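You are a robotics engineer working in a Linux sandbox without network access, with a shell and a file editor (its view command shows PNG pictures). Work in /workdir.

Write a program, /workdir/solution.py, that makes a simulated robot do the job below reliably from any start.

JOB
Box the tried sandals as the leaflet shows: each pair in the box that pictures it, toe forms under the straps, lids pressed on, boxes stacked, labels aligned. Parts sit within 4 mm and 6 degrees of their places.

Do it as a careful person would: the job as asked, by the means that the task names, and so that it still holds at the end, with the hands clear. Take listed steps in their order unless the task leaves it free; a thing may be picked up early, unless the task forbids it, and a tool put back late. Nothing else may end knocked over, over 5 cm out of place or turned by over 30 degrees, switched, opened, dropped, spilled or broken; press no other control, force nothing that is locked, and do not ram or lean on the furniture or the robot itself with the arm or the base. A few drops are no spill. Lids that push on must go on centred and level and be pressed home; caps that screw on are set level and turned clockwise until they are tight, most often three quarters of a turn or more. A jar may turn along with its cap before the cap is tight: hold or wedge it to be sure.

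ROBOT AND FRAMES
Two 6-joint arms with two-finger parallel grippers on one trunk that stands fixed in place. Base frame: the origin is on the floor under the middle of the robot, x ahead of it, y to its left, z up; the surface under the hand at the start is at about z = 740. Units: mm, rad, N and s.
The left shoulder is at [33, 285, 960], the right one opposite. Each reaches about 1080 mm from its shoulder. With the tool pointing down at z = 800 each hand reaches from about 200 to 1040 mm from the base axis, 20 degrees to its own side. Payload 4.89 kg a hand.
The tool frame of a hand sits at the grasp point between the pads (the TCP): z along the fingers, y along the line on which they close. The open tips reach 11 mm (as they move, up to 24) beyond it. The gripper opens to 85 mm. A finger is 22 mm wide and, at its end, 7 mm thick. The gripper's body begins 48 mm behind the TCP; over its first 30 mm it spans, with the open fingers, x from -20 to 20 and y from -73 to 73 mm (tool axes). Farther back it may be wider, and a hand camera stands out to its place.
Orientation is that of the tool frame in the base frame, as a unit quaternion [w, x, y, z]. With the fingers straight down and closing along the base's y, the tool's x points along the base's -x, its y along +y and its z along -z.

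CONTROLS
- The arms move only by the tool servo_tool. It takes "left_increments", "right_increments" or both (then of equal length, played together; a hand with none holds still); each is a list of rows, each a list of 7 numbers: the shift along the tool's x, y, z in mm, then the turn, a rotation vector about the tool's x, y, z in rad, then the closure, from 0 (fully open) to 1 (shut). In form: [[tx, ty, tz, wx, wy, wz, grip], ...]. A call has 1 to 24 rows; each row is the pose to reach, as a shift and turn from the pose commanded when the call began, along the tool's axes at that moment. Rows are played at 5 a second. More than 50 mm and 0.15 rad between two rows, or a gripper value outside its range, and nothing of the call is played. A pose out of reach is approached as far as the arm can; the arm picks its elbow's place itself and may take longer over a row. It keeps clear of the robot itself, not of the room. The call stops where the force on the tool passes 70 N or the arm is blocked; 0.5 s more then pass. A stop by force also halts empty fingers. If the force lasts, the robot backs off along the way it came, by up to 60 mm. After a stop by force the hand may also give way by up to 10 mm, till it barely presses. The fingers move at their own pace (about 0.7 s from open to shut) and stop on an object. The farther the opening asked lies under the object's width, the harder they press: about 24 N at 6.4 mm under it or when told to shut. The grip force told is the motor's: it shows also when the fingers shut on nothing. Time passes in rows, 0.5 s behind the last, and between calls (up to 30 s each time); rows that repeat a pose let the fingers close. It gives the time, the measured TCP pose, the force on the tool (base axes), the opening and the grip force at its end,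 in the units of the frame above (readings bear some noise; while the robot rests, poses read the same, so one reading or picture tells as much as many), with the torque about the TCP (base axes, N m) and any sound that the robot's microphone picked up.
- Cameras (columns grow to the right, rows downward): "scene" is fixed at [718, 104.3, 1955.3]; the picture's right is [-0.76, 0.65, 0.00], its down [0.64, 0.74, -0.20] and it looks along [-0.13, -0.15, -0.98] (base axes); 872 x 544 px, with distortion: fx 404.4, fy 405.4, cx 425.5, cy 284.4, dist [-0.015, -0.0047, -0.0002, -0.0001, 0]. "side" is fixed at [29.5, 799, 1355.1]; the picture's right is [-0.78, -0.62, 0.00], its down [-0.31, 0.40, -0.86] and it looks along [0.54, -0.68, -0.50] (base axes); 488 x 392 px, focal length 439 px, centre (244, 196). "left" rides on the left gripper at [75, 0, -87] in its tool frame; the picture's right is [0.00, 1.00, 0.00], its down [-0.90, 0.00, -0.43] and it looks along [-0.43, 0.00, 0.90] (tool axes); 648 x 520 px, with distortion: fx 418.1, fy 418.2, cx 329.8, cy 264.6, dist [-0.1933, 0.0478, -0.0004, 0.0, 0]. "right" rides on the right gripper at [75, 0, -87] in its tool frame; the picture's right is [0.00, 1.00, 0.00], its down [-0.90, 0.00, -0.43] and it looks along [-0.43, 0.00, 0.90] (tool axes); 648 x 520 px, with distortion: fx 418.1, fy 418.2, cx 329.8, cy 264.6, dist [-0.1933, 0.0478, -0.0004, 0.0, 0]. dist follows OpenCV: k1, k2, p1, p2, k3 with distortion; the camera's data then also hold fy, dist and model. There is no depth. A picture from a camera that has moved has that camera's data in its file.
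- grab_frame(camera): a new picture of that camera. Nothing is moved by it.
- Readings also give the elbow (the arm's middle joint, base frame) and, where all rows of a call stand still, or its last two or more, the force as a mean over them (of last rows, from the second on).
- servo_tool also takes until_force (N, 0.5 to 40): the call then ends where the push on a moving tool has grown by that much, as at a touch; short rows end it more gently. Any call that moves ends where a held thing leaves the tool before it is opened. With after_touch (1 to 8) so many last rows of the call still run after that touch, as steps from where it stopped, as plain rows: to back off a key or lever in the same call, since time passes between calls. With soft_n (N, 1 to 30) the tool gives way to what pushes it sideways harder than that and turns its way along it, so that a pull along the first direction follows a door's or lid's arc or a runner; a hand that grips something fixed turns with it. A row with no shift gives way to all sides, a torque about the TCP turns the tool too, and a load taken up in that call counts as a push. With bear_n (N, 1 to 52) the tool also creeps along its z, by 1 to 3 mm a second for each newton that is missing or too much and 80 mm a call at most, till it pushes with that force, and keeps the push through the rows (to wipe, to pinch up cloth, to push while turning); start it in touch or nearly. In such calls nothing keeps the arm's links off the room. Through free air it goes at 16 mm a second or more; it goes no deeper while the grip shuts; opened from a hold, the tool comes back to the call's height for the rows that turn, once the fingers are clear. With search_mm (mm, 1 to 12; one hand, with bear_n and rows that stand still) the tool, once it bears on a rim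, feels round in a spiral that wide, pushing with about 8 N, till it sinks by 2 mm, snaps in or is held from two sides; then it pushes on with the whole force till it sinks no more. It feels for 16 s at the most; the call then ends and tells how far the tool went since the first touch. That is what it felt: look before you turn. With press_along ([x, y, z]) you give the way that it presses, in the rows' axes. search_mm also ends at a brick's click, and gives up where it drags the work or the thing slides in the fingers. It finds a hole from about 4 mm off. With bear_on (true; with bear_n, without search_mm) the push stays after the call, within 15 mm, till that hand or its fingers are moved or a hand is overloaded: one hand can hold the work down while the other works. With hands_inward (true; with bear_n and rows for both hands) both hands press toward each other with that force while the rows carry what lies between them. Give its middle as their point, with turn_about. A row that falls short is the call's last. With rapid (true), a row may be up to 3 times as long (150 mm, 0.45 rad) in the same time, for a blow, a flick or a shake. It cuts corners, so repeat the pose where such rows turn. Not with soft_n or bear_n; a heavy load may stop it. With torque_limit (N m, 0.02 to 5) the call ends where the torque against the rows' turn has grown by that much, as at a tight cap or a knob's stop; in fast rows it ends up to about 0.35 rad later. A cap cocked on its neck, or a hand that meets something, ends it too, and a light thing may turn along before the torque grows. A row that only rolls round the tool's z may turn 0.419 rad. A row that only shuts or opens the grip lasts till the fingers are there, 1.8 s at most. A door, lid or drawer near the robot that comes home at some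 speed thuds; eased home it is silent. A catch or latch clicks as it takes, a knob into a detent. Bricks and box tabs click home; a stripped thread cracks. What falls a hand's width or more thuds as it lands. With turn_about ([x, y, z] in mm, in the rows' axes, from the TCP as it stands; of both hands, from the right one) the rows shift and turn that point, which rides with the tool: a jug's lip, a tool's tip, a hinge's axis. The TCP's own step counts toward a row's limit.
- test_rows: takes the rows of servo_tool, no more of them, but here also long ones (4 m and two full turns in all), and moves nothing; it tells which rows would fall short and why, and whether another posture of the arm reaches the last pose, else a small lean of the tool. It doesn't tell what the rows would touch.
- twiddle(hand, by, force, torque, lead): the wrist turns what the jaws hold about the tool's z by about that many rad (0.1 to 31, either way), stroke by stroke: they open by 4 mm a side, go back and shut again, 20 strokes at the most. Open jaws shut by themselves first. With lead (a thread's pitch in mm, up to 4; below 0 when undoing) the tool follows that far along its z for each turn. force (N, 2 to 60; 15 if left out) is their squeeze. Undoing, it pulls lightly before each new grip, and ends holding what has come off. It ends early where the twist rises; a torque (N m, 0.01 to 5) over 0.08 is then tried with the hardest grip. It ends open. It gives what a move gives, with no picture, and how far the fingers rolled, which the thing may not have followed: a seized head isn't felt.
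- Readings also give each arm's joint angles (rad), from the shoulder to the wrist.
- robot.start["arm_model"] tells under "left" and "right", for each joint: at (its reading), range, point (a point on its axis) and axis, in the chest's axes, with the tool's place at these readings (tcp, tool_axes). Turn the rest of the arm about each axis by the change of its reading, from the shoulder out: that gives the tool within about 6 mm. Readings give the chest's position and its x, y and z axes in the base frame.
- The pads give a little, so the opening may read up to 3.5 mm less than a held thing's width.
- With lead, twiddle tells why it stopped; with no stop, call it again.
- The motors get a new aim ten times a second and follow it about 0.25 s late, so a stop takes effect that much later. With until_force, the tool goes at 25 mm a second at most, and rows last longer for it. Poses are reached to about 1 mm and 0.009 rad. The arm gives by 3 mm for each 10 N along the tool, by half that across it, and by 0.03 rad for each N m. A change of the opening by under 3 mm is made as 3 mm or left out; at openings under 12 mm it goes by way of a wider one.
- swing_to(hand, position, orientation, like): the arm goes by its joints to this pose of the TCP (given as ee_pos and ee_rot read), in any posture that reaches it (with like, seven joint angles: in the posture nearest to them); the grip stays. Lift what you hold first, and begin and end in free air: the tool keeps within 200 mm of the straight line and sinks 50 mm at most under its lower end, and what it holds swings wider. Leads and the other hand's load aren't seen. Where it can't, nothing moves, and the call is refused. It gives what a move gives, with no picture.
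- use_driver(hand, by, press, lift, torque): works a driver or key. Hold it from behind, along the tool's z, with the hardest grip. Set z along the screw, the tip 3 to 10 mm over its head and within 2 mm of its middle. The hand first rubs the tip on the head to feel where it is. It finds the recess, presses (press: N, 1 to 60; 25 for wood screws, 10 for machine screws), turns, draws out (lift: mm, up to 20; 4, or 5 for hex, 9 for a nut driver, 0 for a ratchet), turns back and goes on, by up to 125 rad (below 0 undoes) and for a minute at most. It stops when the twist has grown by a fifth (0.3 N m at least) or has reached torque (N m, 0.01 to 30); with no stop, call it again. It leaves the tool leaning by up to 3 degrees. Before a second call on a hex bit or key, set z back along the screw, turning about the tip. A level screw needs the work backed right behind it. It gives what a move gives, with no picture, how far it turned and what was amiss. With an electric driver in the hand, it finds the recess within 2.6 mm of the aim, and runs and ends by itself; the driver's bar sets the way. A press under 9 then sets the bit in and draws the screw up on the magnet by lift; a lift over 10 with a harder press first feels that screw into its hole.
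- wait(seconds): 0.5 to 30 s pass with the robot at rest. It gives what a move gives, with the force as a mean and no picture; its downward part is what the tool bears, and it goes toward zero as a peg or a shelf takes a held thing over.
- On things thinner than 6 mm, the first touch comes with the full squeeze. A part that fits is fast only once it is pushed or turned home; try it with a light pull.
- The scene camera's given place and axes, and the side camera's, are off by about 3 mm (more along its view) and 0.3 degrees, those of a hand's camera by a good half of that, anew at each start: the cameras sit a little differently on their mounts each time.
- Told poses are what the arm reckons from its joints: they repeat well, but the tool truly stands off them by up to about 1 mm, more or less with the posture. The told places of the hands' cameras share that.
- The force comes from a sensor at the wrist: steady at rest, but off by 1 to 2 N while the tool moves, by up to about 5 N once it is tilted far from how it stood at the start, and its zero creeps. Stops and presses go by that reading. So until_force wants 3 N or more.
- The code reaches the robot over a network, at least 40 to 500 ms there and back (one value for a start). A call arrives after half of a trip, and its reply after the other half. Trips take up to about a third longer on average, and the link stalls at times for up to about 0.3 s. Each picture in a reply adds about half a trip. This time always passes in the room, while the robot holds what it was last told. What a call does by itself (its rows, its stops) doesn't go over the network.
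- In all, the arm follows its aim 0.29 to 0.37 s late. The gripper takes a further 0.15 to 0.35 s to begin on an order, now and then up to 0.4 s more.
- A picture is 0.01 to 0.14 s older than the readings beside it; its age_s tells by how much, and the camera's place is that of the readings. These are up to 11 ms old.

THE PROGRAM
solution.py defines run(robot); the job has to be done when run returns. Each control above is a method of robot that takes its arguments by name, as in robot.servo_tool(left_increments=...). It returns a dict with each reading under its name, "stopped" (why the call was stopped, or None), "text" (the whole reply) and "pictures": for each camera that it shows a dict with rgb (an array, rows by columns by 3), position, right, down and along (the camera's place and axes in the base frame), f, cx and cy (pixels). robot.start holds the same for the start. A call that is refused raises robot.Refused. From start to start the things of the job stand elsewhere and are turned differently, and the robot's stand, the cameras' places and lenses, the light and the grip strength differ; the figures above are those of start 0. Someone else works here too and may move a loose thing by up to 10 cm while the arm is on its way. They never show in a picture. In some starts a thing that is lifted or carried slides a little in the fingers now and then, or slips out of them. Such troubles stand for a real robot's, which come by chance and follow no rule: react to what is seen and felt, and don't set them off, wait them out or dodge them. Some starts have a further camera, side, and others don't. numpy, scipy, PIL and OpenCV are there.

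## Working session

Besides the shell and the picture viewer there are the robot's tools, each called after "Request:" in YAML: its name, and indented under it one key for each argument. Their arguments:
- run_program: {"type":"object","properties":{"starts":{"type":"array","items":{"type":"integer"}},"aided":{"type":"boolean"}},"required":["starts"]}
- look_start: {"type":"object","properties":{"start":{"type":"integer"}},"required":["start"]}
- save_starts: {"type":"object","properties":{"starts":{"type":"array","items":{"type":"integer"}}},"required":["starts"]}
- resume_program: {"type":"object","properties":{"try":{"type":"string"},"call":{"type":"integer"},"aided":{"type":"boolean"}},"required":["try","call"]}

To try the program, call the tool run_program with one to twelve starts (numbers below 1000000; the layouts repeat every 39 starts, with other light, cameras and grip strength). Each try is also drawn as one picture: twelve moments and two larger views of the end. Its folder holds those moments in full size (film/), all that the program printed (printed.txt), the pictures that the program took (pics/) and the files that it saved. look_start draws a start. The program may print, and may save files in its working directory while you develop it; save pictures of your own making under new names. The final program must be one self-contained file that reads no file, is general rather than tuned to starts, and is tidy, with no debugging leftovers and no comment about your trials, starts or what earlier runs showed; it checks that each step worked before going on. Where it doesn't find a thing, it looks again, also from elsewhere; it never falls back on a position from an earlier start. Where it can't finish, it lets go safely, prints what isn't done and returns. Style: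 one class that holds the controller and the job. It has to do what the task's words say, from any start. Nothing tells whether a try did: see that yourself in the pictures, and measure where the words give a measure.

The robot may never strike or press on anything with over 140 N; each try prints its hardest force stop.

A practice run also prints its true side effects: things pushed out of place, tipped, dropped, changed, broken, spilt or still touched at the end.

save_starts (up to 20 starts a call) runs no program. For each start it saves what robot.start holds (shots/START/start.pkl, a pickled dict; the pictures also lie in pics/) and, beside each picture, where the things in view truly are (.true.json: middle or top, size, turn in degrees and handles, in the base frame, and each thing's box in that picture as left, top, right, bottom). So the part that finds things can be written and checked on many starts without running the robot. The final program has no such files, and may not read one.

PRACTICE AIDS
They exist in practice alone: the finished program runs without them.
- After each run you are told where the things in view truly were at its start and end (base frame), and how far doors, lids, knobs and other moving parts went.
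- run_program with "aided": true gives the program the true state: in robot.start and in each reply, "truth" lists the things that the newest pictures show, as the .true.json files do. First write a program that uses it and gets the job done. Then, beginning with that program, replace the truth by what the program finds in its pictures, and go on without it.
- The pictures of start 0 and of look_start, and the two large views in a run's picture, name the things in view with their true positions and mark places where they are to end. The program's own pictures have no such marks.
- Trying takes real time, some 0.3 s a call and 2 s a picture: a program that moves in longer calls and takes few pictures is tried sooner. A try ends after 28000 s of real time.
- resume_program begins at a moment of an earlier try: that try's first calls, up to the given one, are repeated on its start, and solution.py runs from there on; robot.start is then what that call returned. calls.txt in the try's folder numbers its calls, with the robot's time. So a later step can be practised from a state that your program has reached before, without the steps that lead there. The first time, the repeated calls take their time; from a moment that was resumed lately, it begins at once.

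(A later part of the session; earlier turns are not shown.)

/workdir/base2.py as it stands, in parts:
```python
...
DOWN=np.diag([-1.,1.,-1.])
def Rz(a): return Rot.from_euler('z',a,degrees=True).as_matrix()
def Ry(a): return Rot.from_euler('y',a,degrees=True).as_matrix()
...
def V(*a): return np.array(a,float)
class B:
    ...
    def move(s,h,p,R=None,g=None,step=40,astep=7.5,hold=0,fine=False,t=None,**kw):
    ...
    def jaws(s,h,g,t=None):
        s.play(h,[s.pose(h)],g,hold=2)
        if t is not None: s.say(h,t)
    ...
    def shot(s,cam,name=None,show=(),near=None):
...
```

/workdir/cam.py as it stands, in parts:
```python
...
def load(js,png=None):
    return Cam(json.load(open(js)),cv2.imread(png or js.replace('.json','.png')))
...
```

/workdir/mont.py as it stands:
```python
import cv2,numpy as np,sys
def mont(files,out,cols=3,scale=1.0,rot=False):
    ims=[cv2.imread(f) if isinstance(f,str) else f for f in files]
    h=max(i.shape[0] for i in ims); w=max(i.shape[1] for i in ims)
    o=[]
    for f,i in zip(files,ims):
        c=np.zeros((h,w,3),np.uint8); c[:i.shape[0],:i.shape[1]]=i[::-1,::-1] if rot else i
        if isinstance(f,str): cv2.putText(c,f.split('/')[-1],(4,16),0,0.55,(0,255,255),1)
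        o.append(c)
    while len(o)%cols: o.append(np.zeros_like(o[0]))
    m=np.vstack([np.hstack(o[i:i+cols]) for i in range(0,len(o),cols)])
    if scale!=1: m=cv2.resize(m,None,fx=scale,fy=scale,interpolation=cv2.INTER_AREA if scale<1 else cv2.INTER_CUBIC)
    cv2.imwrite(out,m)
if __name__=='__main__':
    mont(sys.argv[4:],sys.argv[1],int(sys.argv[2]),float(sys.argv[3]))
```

Request:
run_program:
  starts: [2]
  aided: true

```text
start 2: the program ran to its end; ended at 359 s after 176 calls; force stops 0; side effects: none; picture: runs/018_start2/film.png
truly, at the start (base frame, mm): coral slide sandal middle [413.0, -439.0, 775.0], turned -3.0 degrees; toe form middle [635.0, 385.0, 758.0], turned 125.0 degrees; coral slide sandal middle [437.0, 221.0, 775.0], turned 177.0 degrees; toe form middle [624.0, -484.0, 758.0], turned -71.0 degrees; lagoon sandal box middle [440.0, -163.0, 797.0], turned -90.0 degrees; teal cross-strap sandal middle [437.0, 357.0, 774.0], turned 172.0 degrees; toe form middle [796.0, 353.0, 758.0], turned -87.0 degrees; teal cross-strap sandal middle [437.0, -330.0, 774.0], turned 3.0 degrees; toe form middle [774.0, -455.0, 758.0], turned 153.0 degrees; navy box lid middle [712.0, 117.0, 763.0], turned -180.0 degrees; navy box lid middle [712.0, -227.0, 763.0], turned -180.0 degrees; coral sandal box middle [440.0, 53.0, 797.0], turned -90.0 degrees; returns board middle [540.0, -55.0, 744.0], turned -90.0 degrees; number one cube middle [580.0, -584.0, 754.0], turned -88.0 degrees; number nine cube middle [642.0, -584.0, 754.0], turned -89.0 degrees; number three cube middle [704.0, -584.0, 754.0], turned -92.0 degrees
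truly, at the end (base frame, mm): coral slide sandal middle [413.0, -439.0, 775.0], turned -3.0 degrees; toe form middle [633.0, 400.0, 755.0], turned 125.0 degrees; coral slide sandal middle [437.0, 221.0, 775.0], turned 177.0 degrees; toe form middle [624.0, -484.0, 758.0], turned -71.0 degrees; lagoon sandal box middle [440.0, -163.0, 797.0], turned -90.0 degrees; teal cross-strap sandal middle [437.0, 357.0, 774.0], turned 172.0 degrees; toe form middle [796.0, 353.0, 758.0], turned -87.0 degrees; teal cross-strap sandal middle [437.0, -330.0, 774.0], turned 3.0 degrees; toe form middle [773.0, -455.0, 758.0], turned 154.0 degrees; navy box lid middle [712.0, 117.0, 763.0], turned -180.0 degrees; navy box lid middle [712.0, -227.0, 763.0], turned -180.0 degrees; number three cube middle [704.0, -584.0, 754.0], turned -92.0 degrees; number nine cube middle [642.0, -584.0, 754.0], turned -89.0 degrees; number five cube middle [704.0, -646.0, 754.0], turned -85.0 degrees; number two cube middle [642.0, -646.0, 754.0], turned -98.0 degrees; number one cube middle [580.0, -584.0, 754.0], turned -88.0 degrees
touch want [635. 385. 755.] left [634.6, 384.9, 759.5] F [-0.5, 0.3, 1.1] T [-0.02, -0.06, 0.0] w 85.2 gf 0.0 stopped in row 11 (left hand): the force t 12.2
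left z767.5 g0.26: z 768.4 Fz 2.5 w 67.9 gf 12.5 | 67.9/12.2 67.9/12.3 67.9/12.6 below 10.4 0 [635.0, 385.0, 769.0]
left z767.5 g0.32: z 768.9 Fz 3.0 w 65.7 gf 19.6 | 65.7/19.4 65.7/19.0 65.7/18.9 below 10.7 17 [636.0, 389.0, 768.0]
left z765 g0.24: z 766.0 Fz 2.9 w 67.6 gf 5.6 | 67.6/4.4 67.6/4.4 67.6/3.8 below 8.3 14 [635.0, 391.0, 771.0]
left z765 g0.27: z 766.4 Fz 3.6 w 66.7 gf 11.6 | 66.7/10.8 66.7/10.8 66.7/10.6 below 9.4 14 [634.0, 393.0, 769.0]
left z765 g0.32: z 766.8 Fz 5.2 w 65.1 gf 21.7 | 64.8/15.7 64.8/16.2 64.8/16.3 below 9.9 14 [633.0, 394.0, 768.0]
None want [633. 394. 780.] left [632.6, 394.8, 776.8] F [-0.3, -0.3, 0.0] T [0.04, -0.04, -0.01] w 66.0 gf 8.5 None t 137.8
left z763 g0.27: z 766.2 Fz 7.2 w 66.0 gf 9.4 | 66.0/8.5 66.0/9.0 66.0/8.6 below 9.7 13 [633.0, 397.0, 767.0]
None want [633. 397. 780.] left [631.7, 397.1, 776.7] F [0.2, -0.1, 0.0] T [0.03, 0.03, 0.0] w 62.9 gf 22.5 None t 162.4
left z763 g1.0: z 767.0 Fz 7.4 w 63.5 gf 24.4 | 62.9/22.5 62.9/22.1 62.9/22.1 below 11.6 13 [630.0, 398.0, 765.0]
touch want [ 774. -455.  755.] right [774.0, -455.0, 759.9] F [-0.6, 0.5, 1.2] T [-0.05, -0.07, 0.0] w 85.2 gf 0.1 stopped in row 10 (right hand): the forc t 189.4
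right z767.5 g0.26: z 767.9 Fz 1.4 w 67.9 gf 12.7 | 67.9/12.5 67.9/12.7 67.9/12.9 below 10.2 0 [774.0, -455.0, 769.0]
right z767.5 g0.32: z 768.4 Fz 2.2 w 65.7 gf 22.8 | 65.7/22.9 65.7/22.4 65.7/22.7 below 10.6 1 [774.0, -455.0, 769.0]
right z765 g0.24: z 766.7 Fz 5.1 w 67.3 gf 4.5 | 67.3/3.9 67.3/3.6 67.3/3.9 below 8.5 0 [774.0, -454.0, 769.0]
right z765 g0.27: z 766.6 Fz 5.1 w 66.3 gf 16.1 | 66.3/11.6 66.3/11.1 66.3/11.3 below 8.8 0 [774.0, -454.0, 769.0]
right z765 g0.32: z 767.3 Fz 6.3 w 65.1 gf 24.4 | 65.1/23.2 65.1/23.4 65.1/23.5 below 9.6 1 [774.0, -453.0, 768.0]
None want [ 774. -453.  780.] right [774.3, -453.3, 775.3] F [0.0, 0.6, 0.5] T [-0.09, -0.01, -0.01] w 66.0 gf 9.7 None t 318.5
right z763 g0.27: z 766.9 Fz 9.6 w 65.7 gf 17.4 | 66.0/9.7 66.0/9.4 66.0/9.7 below 8.3 0 [773.0, -455.0, 767.0]
None want [ 773. -455.  780.] right [772.8, -455.4, 776.1] F [-0.2, 0.8, 0.5] T [-0.11, -0.05, -0.02] w 64.5 gf 24.4 None t 340.8
right z763 g1.0: z 767.5 Fz 11.0 w 64.8 gf 26.0 | 64.5/24.4 64.5/24.3 64.5/24.5 below 8.9 0 [773.0, -455.0, 767.0]
```

```bash
cd /workdir
cat base2.py > solution.py; cat >> solution.py <<'EOF'
def run(robot):
    b=B(robot); h='right'; c=(442,9); a=-179; y=-3
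    S=lambda x,y,z: V(c[0],c[1],753)+Rz(a)@V(x,y,z)
    def P(x,z,lean):
        R=Rz(a)@Ry(lean)@Rz(90)@DOWN
        return S(x,y,z)-24.2*R[:,2],R
    b.move(h,*P(-40,90,-6),g=1.0,hold=3)
    b.move(h,*P(-40,17,-6),step=12)
    for x in (-26,-22,-18,-14,-10,-6,-2,2):
        b.move(h,*P(x,15,-6),step=2,hold=2,t=f'x{x}'); b.shot(h,f'x{x}',['toe','coral slide'],near=(420,9))
    b.move(h,*P(-40,25,-6),step=10); b.move(h,S(-30,y,190),Rz(a+90)@DOWN,g=0.)
    b.move('left',[400,450,1050],DOWN)
    # box by its right wall
    b.move(h,[440,-249,900],DOWN,g=.75); b.move(h,[440,-249,837],step=15,fine=True,t='wall'); b.shot(h,'w0',['lagoon'])
    b.jaws(h,1.0,'pinch'); b.shot(h,'w1',['lagoon'])
    b.move(h,[440,-249,950],step=15,hold=2,t='up'); b.shot(h,'w2',['lagoon'])
    b.move(h,[440,-100,950],step=20,hold=2,t='side'); b.shot(h,'w3',['lagoon'])
    b.move(h,[440,-249,950],step=20,hold=2,t='back'); b.shot(h,None,['lagoon'])
    b.move(h,[440,-249,845],step=20); b.move(h,[440,-249,836.5],step=3,t='down'); b.shot(h,None,['lagoon'])
    b.jaws(h,.75,'open'); b.move(h,[440,-249,900],step=20); b.shot(h,None,['lagoon'])
EOF
```

```text
(no output)
```

Request:
resume_program:
  try: "runs/017_start2"
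  call: 103
  aided: true

```text
start 2: the program ran to its end; ended at 181 s after 40 calls; force stops 0; side effects: none; picture: runs/019_start2/film.png
truly, at the start (base frame, mm): coral slide sandal middle [413.0, -439.0, 775.0], turned -3.0 degrees; toe form middle [635.0, 385.0, 758.0], turned 125.0 degrees; coral slide sandal middle [437.0, 221.0, 775.0], turned 177.0 degrees; toe form middle [624.0, -484.0, 758.0], turned -71.0 degrees; lagoon sandal box middle [440.0, -163.0, 797.0], turned -90.0 degrees; teal cross-strap sandal middle [437.0, 357.0, 774.0], turned 172.0 degrees; toe form middle [796.0, 353.0, 758.0], turned -87.0 degrees; teal cross-strap sandal middle [437.0, -330.0, 774.0], turned 3.0 degrees; toe form middle [774.0, -455.0, 758.0], turned 153.0 degrees; navy box lid middle [712.0, 117.0, 763.0], turned -180.0 degrees; navy box lid middle [712.0, -227.0, 763.0], turned -180.0 degrees; coral sandal box middle [440.0, 53.0, 797.0], turned -90.0 degrees; returns board middle [540.0, -55.0, 744.0], turned -90.0 degrees; number one cube middle [580.0, -584.0, 754.0], turned -88.0 degrees; number nine cube middle [642.0, -584.0, 754.0], turned -89.0 degrees; number three cube middle [704.0, -584.0, 754.0], turned -92.0 degrees
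truly, at the end (base frame, mm): coral slide sandal middle [436.0, 96.0, 779.0], turned -1.0 degrees; toe form middle [453.0, 97.0, 774.0], turned -2.0 degrees; coral slide sandal middle [430.0, 10.0, 779.0], turned -178.0 degrees; lagoon sandal box middle [441.0, -163.0, 797.0], turned -90.0 degrees; teal cross-strap sandal middle [437.0, 357.0, 774.0], turned 172.0 degrees; toe form middle [796.0, 353.0, 758.0], turned -87.0 degrees; teal cross-strap sandal middle [437.0, -330.0, 774.0], turned 3.0 degrees; toe form middle [774.0, -455.0, 758.0], turned 153.0 degrees; navy box lid middle [712.0, 117.0, 763.0], turned -180.0 degrees; navy box lid middle [712.0, -227.0, 763.0], turned -180.0 degrees; returns board middle [540.0, -55.0, 744.0], turned -90.0 degrees; coral sandal box middle [440.0, 53.0, 797.0], turned -90.0 degrees; number one cube middle [580.0, -584.0, 754.0], turned -88.0 degrees; number nine cube middle [642.0, -584.0, 754.0], turned -89.0 degrees; number nine cube middle [580.0, -646.0, 754.0], turned -94.0 degrees; number three cube middle [704.0, -584.0, 754.0], turned -92.0 degrees
4, 0.9] T [-0.08, -0.06, -0.01] w 0.0 gf 14.1 None t 147.5
   TRUE x-10 toe form [410.0, 14.0, 774.0] -180.0 1 [764.0, 784.0]
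   TRUE x-10 coral slide sandal [442.0, 10.0, 779.0] -179.0 0 [753.0, 805.0]
x-6 want [450.5  12.1 792.1] right [451.0, 11.5, 792.5] F [1.1, 0.4, 1.8] T [-0.02, -0.04, -0.01] w 0.0 gf 14.4 None t 149.1
   TRUE x-6 toe form [407.0, 14.0, 774.0] -179.0 1 [764.0, 784.0]
   TRUE x-6 coral slide sandal [439.0, 10.0, 779.0] -179.0 0 [753.0, 805.0]
x-2 want [446.5  12.1 792.1] right [446.9, 11.8, 791.7] F [0.7, 0.4, 1.1] T [0.04, -0.08, -0.02] w 0.0 gf 14.3 None t 150.9
   TRUE x-2 toe form [403.0, 14.0, 774.0] -179.0 1 [764.0, 784.0]
   TRUE x-2 coral slide sandal [435.0, 10.0, 779.0] -179.0 0 [753.0, 805.0]
x2 want [442.5  12.  792.1] right [442.5, 11.9, 792.2] F [1.2, -0.1, 1.4] T [0.03, 0.01, -0.03] w 0.0 gf 14.5 None t 152.7
   TRUE x2 toe form [398.0, 14.0, 774.0] -179.0 1 [764.0, 784.0]
   TRUE x2 coral slide sandal [430.0, 10.0, 779.0] -178.0 0 [753.0, 805.0]
wall want [ 440. -249.  837.] right [439.7, -248.7, 837.0] F [0.1, 0.2, 1.1] T [-0.03, 0.0, 0.01] w 21.7 gf 0.0 None t 163.5
   TRUE w0 lagoon sandal box [440.0, -163.0, 797.0] -90.0 0 [749.0, 845.0]
pinch right [439.8, -249.7, 837.1] F [0.3, 0.3, 0.9] T [-0.15, -0.13, 0.0] w 2.8 gf 22.4 None t 165.5
   TRUE w1 lagoon sandal box [440.0, -164.0, 797.0] -90.0 0 [749.0, 845.0]
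up want [ 440. -249.  950.] right [439.7, -249.3, 950.4] F [-0.1, 0.5, -0.3] T [-0.15, -0.03, -0.02] w 2.8 gf 22.5 None t 168.3
   TRUE w2 lagoon sandal box [440.0, -164.0, 910.0] -90.0 0 [862.0, 958.0]
side want [ 440. -100.  950.] right [439.2, -99.4, 950.0] F [-0.3, 0.2, -0.2] T [-0.12, -0.05, -0.01] w 2.8 gf 22.3 None t 171.1
   TRUE w3 lagoon sandal box [439.0, -14.0, 910.0] -90.0 0 [862.0, 958.0]
back want [ 440. -249.  950.] right [440.4, -249.2, 949.6] F [0.0, 0.9, -0.5] T [-0.24, -0.01, 0.0] w 2.8 gf 22.5 None t 173.8
   TRUE None lagoon sandal box [441.0, -163.0, 903.0] -90.0 0 [855.0, 952.0]
down want [ 440.  -249.   836.5] right [440.8, -248.4, 843.1] F [-1.9, 0.2, 16.6] T [-0.09, 0.03, 0.01] w 2.8 gf 22.6 None t 177.1
   TRUE None lagoon sandal box [441.0, -163.0, 797.0] -90.0 0 [749.0, 845.0]
open right [440.8, -248.5, 843.1] F [-0.4, 0.0, 0.7] T [-0.01, -0.08, 0.0] w 20.8 gf 0.0 None t 179.3
None want [ 440. -249.  900.] right [438.6, -249.9, 893.1] F [0.3, 0.0, 0.6] T [-0.01, 0.04, -0.02] w 20.8 gf 0.1 None t 180.6
   TRUE None lagoon sandal box [441.0, -163.0, 797.0] -90.0 0 [749.0, 845.0]
```

```bash
cd /workdir; cat runs/019*/printed.txt | cut -c1-170
```

```text
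x-26 want [470.5  12.5 792.1] right [470.8, 12.2, 792.5] F [-0.4, 0.2, 0.3] T [-0.03, -0.07, 0.0] w 0.0 gf 14.6 None t 140.8
   TRUE x-26 toe form [426.0, 14.0, 774.0] 180.0 1 [764.0, 784.0]
   TRUE x-26 coral slide sandal [442.0, 10.0, 779.0] -179.0 0 [753.0, 805.0]
x-22 want [466.5  12.4 792.1] right [466.0, 12.5, 792.0] F [-0.3, 0.4, 1.0] T [-0.04, -0.08, 0.0] w 0.0 gf 14.6 None t 142.6
   TRUE x-22 toe form [422.0, 14.0, 774.0] -180.0 1 [764.0, 784.0]
   TRUE x-22 coral slide sandal [442.0, 10.0, 779.0] -179.0 0 [753.0, 805.0]
x-18 want [462.5  12.4 792.1] right [463.1, 12.1, 791.9] F [-0.2, 0.0, 1.3] T [0.0, -0.06, 0.0] w 0.0 gf 14.5 None t 144.2
   TRUE x-18 toe form [419.0, 14.0, 774.0] -180.0 1 [764.0, 784.0]
   TRUE x-18 coral slide sandal [442.0, 10.0, 779.0] -179.0 0 [753.0, 805.0]
x-14 want [458.5  12.3 792.1] right [458.0, 13.1, 792.1] F [-0.3, 0.5, 0.9] T [-0.06, -0.06, 0.01] w 0.0 gf 14.3 None t 145.9
   TRUE x-14 toe form [414.0, 14.0, 774.0] -180.0 1 [764.0, 784.0]
   TRUE x-14 coral slide sandal [442.0, 10.0, 779.0] -179.0 0 [753.0, 805.0]
x-10 want [454.5  12.2 792.1] right [454.1, 12.2, 792.0] F [0.1, 0.4, 0.9] T [-0.08, -0.06, -0.01] w 0.0 gf 14.1 None t 147.5
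   TRUE x-10 toe form [410.0, 14.0, 774.0] -180.0 1 [764.0, 784.0]
   TRUE x-10 coral slide sandal [442.0, 10.0, 779.0] -179.0 0 [753.0, 805.0]
x-6 want [450.5  12.1 792.1] right [451.0, 11.5, 792.5] F [1.1, 0.4, 1.8] T [-0.02, -0.04, -0.01] w 0.0 gf 14.4 None t 149.1
   TRUE x-6 toe form [407.0, 14.0, 774.0] -179.0 1 [764.0, 784.0]
   TRUE x-6 coral slide sandal [439.0, 10.0, 779.0] -179.0 0 [753.0, 805.0]
x-2 want [446.5  12.1 792.1] right [446.9, 11.8, 791.7] F [0.7, 0.4, 1.1] T [0.04, -0.08, -0.02] w 0.0 gf 14.3 None t 150.9
   TRUE x-2 toe form [403.0, 14.0, 774.0] -179.0 1 [764.0, 784.0]
   TRUE x-2 coral slide sandal [435.0, 10.0, 779.0] -179.0 0 [753.0, 805.0]
x2 want [442.5  12.  792.1] right [442.5, 11.9, 792.2] F [1.2, -0.1, 1.4] T [0.03, 0.01, -0.03] w 0.0 gf 14.5 None t 152.7
   TRUE x2 toe form [398.0, 14.0, 774.0] -179.0 1 [764.0, 784.0]
   TRUE x2 coral slide sandal [430.0, 10.0, 779.0] -178.0 0 [753.0, 805.0]
wall want [ 440. -249.  837.] right [439.7, -248.7, 837.0] F [0.1, 0.2, 1.1] T [-0.03, 0.0, 0.01] w 21.7 gf 0.0 None t 163.5
   TRUE w0 lagoon sandal box [440.0, -163.0, 797.0] -90.0 0 [749.0, 845.0]
pinch right [439.8, -249.7, 837.1] F [0.3, 0.3, 0.9] T [-0.15, -0.13, 0.0] w 2.8 gf 22.4 None t 165.5
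   TRUE w1 lagoon sandal box [440.0, -164.0, 797.0] -90.0 0 [749.0, 845.0]
up want [ 440. -249.  950.] right [439.7, -249.3, 950.4] F [-0.1, 0.5, -0.3] T [-0.15, -0.03, -0.02] w 2.8 gf 22.5 None t 168.3
   TRUE w2 lagoon sandal box [440.0, -164.0, 910.0] -90.0 0 [862.0, 958.0]
side want [ 440. -100.  950.] right [439.2, -99.4, 950.0] F [-0.3, 0.2, -0.2] T [-0.12, -0.05, -0.01] w 2.8 gf 22.3 None t 171.1
   TRUE w3 lagoon sandal box [439.0, -14.0, 910.0] -90.0 0 [862.0, 958.0]
back want [ 440. -249.  950.] right [440.4, -249.2, 949.6] F [0.0, 0.9, -0.5] T [-0.24, -0.01, 0.0] w 2.8 gf 22.5 None t 173.8
   TRUE None lagoon sandal box [441.0, -163.0, 903.0] -90.0 0 [855.0, 952.0]
down want [ 440.  -249.   836.5] right [440.8, -248.4, 843.1] F [-1.9, 0.2, 16.6] T [-0.09, 0.03, 0.01] w 2.8 gf 22.6 None t 177.1
   TRUE None lagoon sandal box [441.0, -163.0, 797.0] -90.0 0 [749.0, 845.0]
open right [440.8, -248.5, 843.1] F [-0.4, 0.0, 0.7] T [-0.01, -0.08, 0.0] w 20.8 gf 0.0 None t 179.3
None want [ 440. -249.  900.] right [438.6, -249.9, 893.1] F [0.3, 0.0, 0.6] T [-0.01, 0.04, -0.02] w 20.8 gf 0.1 None t 180.6
   TRUE None lagoon sandal box [441.0, -163.0, 797.0] -90.0 0 [749.0, 845.0]
```

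```bash
cd /workdir
cat lf.py; echo ------; cat lf2.py; echo ------; cat lf3.py; ls tmp runs/005_start6 runs/004_start6
```

```text
import cv2,numpy as np,pickle
from scipy.ndimage import map_coordinates,gaussian_filter
from scipy.optimize import least_squares
# corner guesses: (X,Y,Z)->pixel
G={'p3':[((150,87,96),(444,117)),((150,-87,96),(781,246)),((-150,-87,96),(506,724)),((-150,87,96),(166,598)),((-150,87,0),(166,716)),((-150,-87,0),(505,846)),((150,-87,0),(781,372))],
'p2':[((150,87,96),(445,116)),((150,-87,96),(781,244)),((-150,-87,96),(507,720)),((-150,87,96),(168,595)),((-150,87,0),(168,713)),((-150,-87,0),(506,842)),((150,-87,0),(781,368))],
'p7':[((150,87,194),(446,129)),((150,-87,194),(735,239)),((-150,-87,194),(499,653)),((-150,87,194),(208,545)),((-150,87,0),(205,750)),((-150,-87,0),(497,861)),((150,-87,0),(735,450))],
'p6':[((150,87,194),(447,127)),((150,-87,194),(737,236)),((-150,-87,194),(501,643)),((-150,87,194),(211,537)),((-150,87,0),(209,742)),((-150,-87,0),(500,852)),((150,-87,0),(737,445))]}
E=[(0,1),(1,2),(2,3),(3,0),(3,4),(4,5),(5,6),(6,1),(2,5)]
M={}
for n,g in G.items():
    im=cv2.imread(f'tmp/{n}.png'); gr=gaussian_filter(cv2.cvtColor(im,6).astype(float),0.8)
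    P=np.array([a for a,b in g],float); U=np.array([b for a,b in g],float)
    rows=[];rhs=[]
    for i,j in E:
        d=U[j]-U[i]; nn=np.array([-d[1],d[0]])/np.linalg.norm(d)
        offs=[]
        for t in np.linspace(.1,.9,15):
            q=U[i]+t*d; s=np.arange(-5,5.01,.25)
            v=np.mean([map_coordinates(gr,((q+k*d/np.linalg.norm(d))[None]+s[:,None]*nn).T[::-1],order=3) for k in range(-4,5)],0)
            o=s[np.argmin(v)]; offs.append(o)
            p=np.append(P[i]+t*(P[j]-P[i]),1); rows.append(np.concatenate([nn[0]*p,nn[1]*p])); rhs.append(nn@q+o)
    rows=np.array(rows);rhs=np.array(rhs)
    r=least_squares(lambda v:rows@v-rhs,np.linalg.lstsq(rows,rhs,rcond=None)[0],loss='soft_l1',f_scale=.7)
    A=r.x.reshape(2,4); M[n]=A
    print(n,np.round(A,3).tolist(),'res',np.round(r.fun.reshape(9,-1).mean(1),1))
pickle.dump(M,open('tmp/leafM.pkl','wb'))
def rect(n,z,res=5):
    A=M[n]; im=cv2.imread(f'tmp/{n}.png')
    X,Y=np.meshgrid(np.arange(-160*res,160*res)/res,np.arange(95*res,-95*res,-1)/res)
    P=np.stack([X,Y,X*0+z,X*0+1],-1)@A.T
    o=cv2.remap(im,P[...,0].astype('f4'),P[...,1].astype('f4'),cv2.INTER_CUBIC)
    for x in range(-150,151,10):
        for y in range(-90,91,10): cv2.circle(o,((x+160)*res,(95-y)*res),2,(255,255,255) if x and y else (0,255,0),-1)
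    return o
cv2.imwrite('tmp/m.png',np.vstack([rect('p3',17),rect('p7',98+17)]))
------
import cv2,numpy as np,pickle
from scipy.ndimage import map_coordinates,gaussian_filter
from scipy.optimize import least_squares
M=pickle.load(open('tmp/leafM.pkl','rb'))
# sandal lift between 2/3 and 6/7
for a,b,z in(('p2','p3',0),('p6','p7',98)):
    def rect(n,z,box):
        X,Y=np.meshgrid(np.arange(box[0],box[1],.25),np.arange(box[2],box[3],.25))
        P=np.stack([X,Y,X*0+z,X*0+1],-1)@M[n].T
        g=cv2.cvtColor(cv2.imread(f'tmp/{n}.png'),6).astype('f4'); g=np.log(g+10)
        g=cv2.GaussianBlur(g,(0,0),1)-cv2.GaussianBlur(g,(0,0),4)
        o=cv2.remap(g,P[...,0].astype('f4'),P[...,1].astype('f4'),cv2.INTER_CUBIC); return (o-o.mean())/o.std()
    for box in((60,125,0,60),(-90,-50,-50,-5),(75,125,-50,-10)):
        print(a,box,max(((rect(a,z+17+D,box)*rect(b,z+17,box)).mean(),D) for D in np.arange(35,70,.25)))
# arrows: red core
for n in('p2','p3','p4','p5','p6','p7','p8'):
    im=cv2.imread(f'tmp/{n}.png').astype(float); b,g,r=im.transpose(2,0,1)
    m=((r>120)&(g<35)&(b<40)).astype('u1'); m=cv2.morphologyEx(m,cv2.MORPH_OPEN,np.ones((3,3)))
    k,l,st,c=cv2.connectedComponentsWithStats(m)
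    print(n,[(st[i].tolist(),np.round(c[i],1).tolist()) for i in range(1,k) if st[i,4]>500])
crops=[]
for n,(x,y) in(('p2',(390,460)),('p2',(557,525)),('p4',(460,470)),('p5',(462,455)),('p6',(401,425)),('p8',(458,437)),('p3',(397,458)),('p7',(405,420))):
    c=cv2.resize(cv2.imread(f'tmp/{n}.png')[y-50:y+50,x-50:x+50],None,fx=4,fy=4,interpolation=cv2.INTER_CUBIC)
    for k in range(0,100,10):
        cv2.line(c,(0,k*4+2),(12,k*4+2),(0,255,0)); cv2.putText(c,str(y-50+k),(14,k*4+6),0,.4,(0,255,0))
    crops.append(c)
cv2.imwrite('tmp/m.png',np.vstack([np.hstack(crops[:4]),np.hstack(crops[4:])]))
------
import cv2,numpy as np,pickle
from scipy.ndimage import map_coordinates,gaussian_filter
# vertical intensity profiles at chosen columns, to read edge heights
def prof(n,x,y0,y1,slope):
    g=cv2.cvtColor(cv2.imread(f'tmp/{n}.png'),6).astype(float)
    ys=np.arange(y0,y1,.25)
    v=np.mean([map_coordinates(g,[ys+k*slope,ys*0+x+k],order=3) for k in range(-10,11)],0)
    v=gaussian_filter(v,2); dv=np.gradient(v)*4
    mins=[(ys[i],int(v[i])) for i in range(8,len(v)-8) if v[i]==v[i-8:i+9].min() and min(v[max(0,i-24):i].max(),v[i:i+24].max())-v[i]>4]
    maxs=[(ys[i],int(v[i])) for i in range(8,len(v)-8) if v[i]==v[i-8:i+9].max() and v[i]-max(v[max(0,i-16):i].min(),v[i:i+16].min())>15]
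    ed=[(ys[i],int(dv[i])) for i in range(8,len(v)-8) if abs(dv[i])==abs(dv[i-8:i+9]).max() and abs(dv[i])>12]
    f=lambda L:[(float(a),b) for a,b in L]
    print(n,x,'\n  dark',f(mins),'\n  light',f(maxs),'\n  edges',f(ed))
prof('p3',480,100,870,.38)
prof('p4',462,100,870,.38)
prof('p5',466,100,870,.38)
prof('p8',462,100,880,.38)
prof('p7',474,100,880,.38)
runs/004_start6:
a0.png
a1.png
a2.png
a3.png
a4.png
a5.png
a6.png
a7.png
a8.png
calls.txt
film
film.png
pics
printed.txt
solution.py

runs/005_start6:
calls.txt
film
film.png
p2_0.json
p2_0.png
p2_1.json
p2_1.png
p2_2.json
p2_2.png
p2_3.json
p2_3.png
p2_4.json
p2_4.png
p2_5.json
p2_5.png
p2_6.json
p2_6.png
p3_0.json
p3_0.png
p3_1.json
p3_1.png
p3_2.json
p3_2.png
p3_3.json
p3_3.png
p3_4.json
p3_4.png
p3_5.json
p3_5.png
p3_6.json
p3_6.png
p4_0.json
p4_0.png
p4_1.json
p4_1.png
p5_0.json
p5_0.png
p5_1.json
p5_1.png
p6_0.json
p6_0.png
p6_1.json
p6_1.png
p6_2.json
p6_2.png
p6_3.json
p6_3.png
p6_4.json
p6_4.png
p6_5.json
p6_5.png
p6_6.json
p6_6.png
p7_0.json
p7_0.png
p7_1.json
p7_1.png
p7_2.json
p7_2.png
p7_3.json
p7_3.png
p7_4.json
p7_4.png
p7_5.json
p7_5.png
p7_6.json
p7_6.png
p8_0.json
p8_0.png
p8_1.json
p8_1.png
pics
printed.txt
solution.py

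tmp:
a.png
a1.png
a2.png
a3.png
a4.png
a5.png
a6.png
a7.png
a8.png
cal6.pkl
leaf.png
leafM.pkl
m.png
m0.png
m1.png
m2.png
p2.png
p3.png
p4.png
p5.png
p6.png
p7.png
p8.png
side.png
```

```bash
cd /workdir; python mont.py tmp/a.png 2 0.85 tmp/p3.png tmp/p7.png; python -c "
import pickle,numpy as np
for k,v in pickle.load(open('tmp/leafM.pkl','rb')).items(): print(k,np.round(v,3).tolist())"
```

```text
p3 [[0.915, -1.943, 0.005, 472.84], [-1.592, -0.739, -1.251, 542.759]]
p2 [[0.911, -1.931, 0.004, 473.705], [-1.583, -0.735, -1.248, 540.052]]
p7 [[0.786, -1.67, 0.001, 469.394], [-1.371, -0.636, -1.07, 599.877]]
p6 [[0.781, -1.657, 0.001, 471.955], [-1.358, -0.629, -1.063, 593.162]]
```

View /workdir/tmp/a.png

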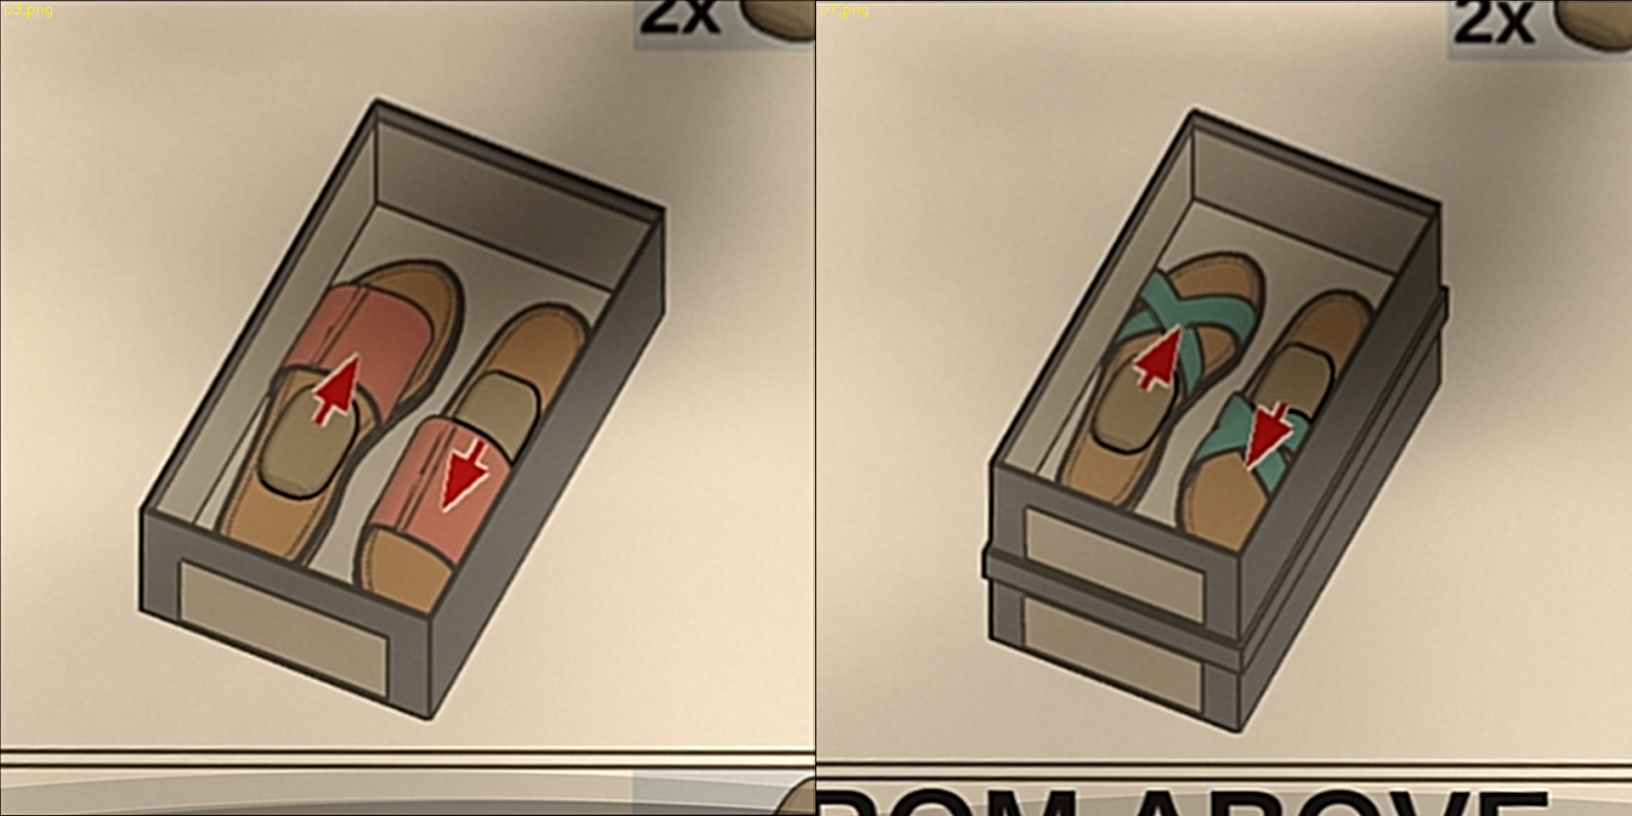

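```bash
cd /workdir; python - <<'EOF'
import cv2,numpy as np,pickle
M=pickle.load(open('tmp/leafM.pkl','rb'))
for n in('p2','p3','p6','p7'):
    im=cv2.imread(f'tmp/{n}.png').astype(float); b,g,r=im.transpose(2,0,1)
    m=((r>110)&(g<55)&(b<55)).astype('u1'); m=cv2.morphologyEx(m,cv2.MORPH_OPEN,np.ones((3,3)))
    k,l,st,c=cv2.connectedComponentsWithStats(m); A=M[n]
    d=A[:,2] if n in('p2','p6') else A[:,0]; s=np.linalg.norm(d); d=d/s
    E=[]
    for i in range(1,k):
        if st[i,4]<500: continue
        P=np.argwhere(l==i)[:,::-1].astype(float); t=(P-c[i])@d
        E.append((c[i]+d*t.min(),c[i]+d*t.max(),c[i])); print(n,np.round(c[i],1),'len mm',round((t.max()-t.min())/s,1),'min',round(t.min()/s,1),'max',round(t.max()/s,1),st[i,4])
    mid=(E[0][2]+E[1][2])/2; half=(E[0][2]-E[1][2])/2
    print('   centroid z',round((mid[1]-A[1,3])/A[1,2],1),'u off',round(mid[0]-A[0,3],1),'XY',np.round(np.linalg.solve(A[:,:2],half),1))
EOF
python mont.py tmp/a.png 2 0.6 tmp/p2.png tmp/p6.png
```

```text
p2 [386.2 318.7] len mm 67.5 min -34.0 max 33.5 861
p2 [424.9 345.3] len mm 96.2 min -46.2 max 49.9 3627
p2 [390.6 453.6] len mm 46.5 min -27.6 max 18.9 1266
p2 [478.7 502.3] len mm 94.7 min -39.1 max 55.6 1933
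p2 [543.5 526.9] len mm 133.8 min -65.8 max 68.0 8840
p2 [556.8 516.9] len mm 49.7 min -30.5 max 19.2 1293
p2 [324.1 524.8] len mm 48.1 min -25.0 max 23.1 1834
   centroid z 166.8 u off -68.1 XY [ 3.1 11.5]
p3 [398.5 456.7] len mm 32.0 min -15.3 max 16.8 1259
p3 [543.4 558.3] len mm 42.2 min -20.2 max 22.0 1444
   centroid z 28.2 u off -1.9 XY [12.  42.9]
p6 [400.9 415.5] len mm 40.5 min -24.9 max 15.5 704
p6 [544.  469.7] len mm 43.3 min -25.7 max 17.6 949
   centroid z 141.7 u off 0.5 XY [-0.1 43.1]
p7 [404.8 424.6] len mm 32.5 min -13.6 max 18.9 1092
p7 [528.1 510.4] len mm 33.9 min -19.8 max 14.1 1075
   centroid z 123.7 u off -2.9 XY [11.6 42.4]
```

View /workdir/tmp/a.png

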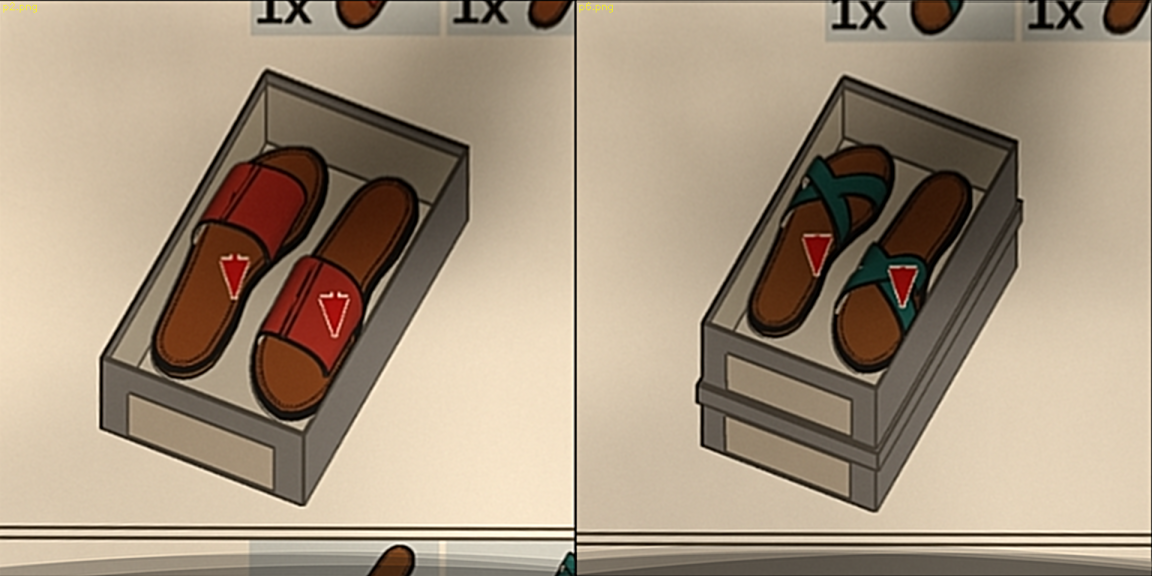

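```bash
cd /workdir
cat > dev0.py <<'EOF'
import cv2
import numpy as np
from scipy.spatial.transform import Rotation

HANDS = ('left', 'right')
SIDE = {'left': 1, 'right': -1}
DOWN = np.diag([-1.0, 1.0, -1.0])
CAMERA = np.array([75.0, 0.0, -87.0])


def vec(*values):
    return np.array(values, float)


def turn(yaw=0.0, pitch=0.0, roll=0.0):
    return Rotation.from_euler('ZYX', [yaw, pitch, roll], degrees=True).as_matrix()


def wrap(angle, period=360.0):
    return (angle + period / 2) % period - period / 2


class Packer:
    def __init__(self, robot):
        self.robot = robot
        self.state = robot.start
        self.aim = {hand: self.pose(hand) for hand in HANDS}
        self.grip = {hand: float(np.clip(1 - self.state[hand + '_width'] / 85.3, 0, 1)) for hand in HANDS}

    def pose(self, hand):
        w, x, y, z = self.state[hand + '_ee_rot']
        return vec(*self.state[hand + '_ee_pos']), Rotation.from_quat([x, y, z, w]).as_matrix()

    def force(self, hand):
        return vec(*self.state[hand + '_force'])

    @staticmethod
    def heading(hand, point):
        return np.degrees(np.arctan2(point[1] - 285 * SIDE[hand], point[0] - 33))

    def line(self, hand, point, axes, step=40.0, spin=7.5, count=1):
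        ends = []
        for p, r in (self.aim[hand], (point, axes)):
            angles = Rotation.from_matrix(r @ DOWN).as_euler('ZYX', degrees=True)
            heading = self.heading(hand, p)
            angles[0] = heading + wrap(angles[0] - heading)
            ends.append(np.concatenate([p, angles]))
        change = ends[1] - ends[0]
        count = int(np.ceil(max(count, np.linalg.norm(change[:3]) / step, np.linalg.norm(change[3:]) / spin)))
        steps = [ends[0] + change * k / count for k in range(1, count + 1)]
        return [(s[:3], turn(*s[3:]) @ DOWN) for s in steps]

    def rows(self, hand, poses):
        p0, r0 = self.aim[hand]
        return [[*map(float, r0.T @ (p - p0)), *map(float, Rotation.from_matrix(r0.T @ r).as_rotvec()), self.grip[hand]]
                for p, r in poses]

    def play(self, paths, **options):
        for first in range(0, max(map(len, paths.values())), 20):
            parts = {hand: path[first:first + 20] for hand, path in paths.items()}
            self.state = self.robot.servo_tool(**{hand + '_increments': self.rows(hand, part) for hand, part in parts.items()}, **options)
            for hand, part in parts.items():
                point, axes = self.pose(hand)
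                point = point - vec(0.15, 0.15, 0.3) * self.force(hand)
                strayed = (np.linalg.norm(point - part[-1][0]) > 2
                           or Rotation.from_matrix(axes.T @ part[-1][1]).magnitude() > 0.03)
                self.aim[hand] = (point, axes) if strayed or self.state['stopped'] else part[-1]
            if self.state['stopped']:
                break
        return self.state['stopped']

    def move(self, hand, point, axes=None, step=40.0, hold=0, **options):
        path = self.line(hand, vec(*point), self.aim[hand][1] if axes is None else axes, step)
        return self.play({hand: path + path[-1:] * hold}, **options)

    def move_both(self, goals, step=40.0, **options):
        count = max(len(self.line(hand, *goal, step)) for hand, goal in goals.items())
        return self.play({hand: self.line(hand, *goal, step, count=count) for hand, goal in goals.items()}, **options)
EOF
cat > dbg.py <<'EOF'

import json
def snap(b,cam,name):
    r=b.robot.grab_frame(camera=cam); pic=r['pictures'][cam]
    cv2.imwrite(f'{name}.png',pic['rgb'][:,:,::-1])
    d={k:np.asarray(v).tolist() for k,v in pic.items() if k!='rgb'}
    d['truth']=r.get('truth'); d['cam']=cam; d['state']={k:v for k,v in b.state.items() if k.endswith(('pos','rot','width'))}
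    json.dump(d,open(f'{name}.json','w')); return r.get('truth')
def say(b,h,t=''):
    l=b.state; print(f"{t} {h} {l[h+'_ee_pos']} F {l[h+'_force']} w {l[h+'_width']} gf {l[h+'_gripper_force']} {str(l['stopped'])[:40]} t {l['time']}")
EOF
cat dev0.py dbg.py > solution.py; cat >> solution.py <<'EOF'
def run(robot):
    b=Packer(robot); T={}
    def add(tr):
        for t in tr: T[t['name'],tuple(np.round(np.array(t['centre'])/8))]=t
    def view(h,p,d,yaw,name,off=(0,0)):
        R=turn(yaw,11.5)@DOWN; c=vec(p[0]+off[0],p[1]+off[1],p[2]+d)
        g=c-R@CAMERA
        if np.linalg.norm(g[:2]-b.aim[h][0][:2])>200: b.move(h,[*b.aim[h][0][:2],max(b.aim[h][0][2],980)]); b.move(h,[*g[:2],max(g[2],980)],R)
        s=b.move(h,g,R,hold=1)
        if s or np.linalg.norm(b.pose(h)[0]-g)>3: say(b,h,f'SHORT {name} {np.round(g)} yaw {yaw}')
        add(snap(b,h,name))
    for k,(x,pitch) in enumerate(((330,0),(560,0),(740,-8))):
        b.move_both({h:(vec(x,250*SIDE[h],1110),turn(0,pitch)@DOWN) for h in HANDS})
        for h in HANDS:
            if np.linalg.norm(b.pose(h)[0]-vec(x,250*SIDE[h],1110))>3: say(b,h,'SHORT survey')
            add(snap(b,h,f'sv_{h}{k}'))
    park=lambda h:(vec(330,560*SIDE[h],1080),DOWN)
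    b.move_both({h:park(h) for h in HANDS}); add(snap(b,'scene','scene'))
    L=list(T.values()); box=[t for t in L if t['name']=='coral sandal box'][0]['centre']
    for h in HANDS:
        for k,(d,yaw) in enumerate(((280,90),(330,0),(280,-90),(190,-90))): view(h,[*box[:2],845],d,yaw,f'box_{h}{k}')
        for i,t in enumerate(L):
            if (t['centre'][1]>box[1]-108)!=(h=='left'): continue
            c=t['centre']; n=t['name']
            if 'sandal' in n and 'box' not in n:
                yaw=b.heading(h,c)+wrap(t['yaw']+90-b.heading(h,c),180)
                view(h,[*c[:2],762],260,yaw,f'{n[:4]}_{h}0'); view(h,[*c[:2],762],200,yaw,f'{n[:4]}_{h}1',(turn(yaw)@vec(-70,0,0))[:2])
            if 'toe' in n:
                yaw=b.heading(h,c)+wrap(t['yaw']+90-b.heading(h,c),180)
                view(h,[*c[:2],758],240,b.heading(h,c),f'toe{i}_{h}0'); view(h,[*c[:2],758],170,yaw,f'toe{i}_{h}1',(turn(yaw)@vec(-60,0,0))[:2])
            if 'lid' in n: view(h,[*c[:2],777],290,0,f'lid_{h}0')
            if 'lagoon' in n: view(h,[*c[:2],845],280,-90,f'lagoon_{h}0')
        b.move(h,[*b.aim[h][0][:2],1080]); b.move(h,*park(h))
    for h,p,yaw in(('left',(box[0]-164,box[1],845),0),('left',(box[0]-164,box[1],990),0),('right',(box[0]+164,box[1],990),180),('left',(box[0]+272,box[1]-108,900),-90)):
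        path=b.line(h,vec(*p),turn(yaw)@DOWN,step=100,spin=20)
        r=robot.test_rows(**{h+'_increments':b.rows(h,path)}); print(h,p,r['text'][:200].replace('\n',' '))
EOF
```

```text
(no output)
```

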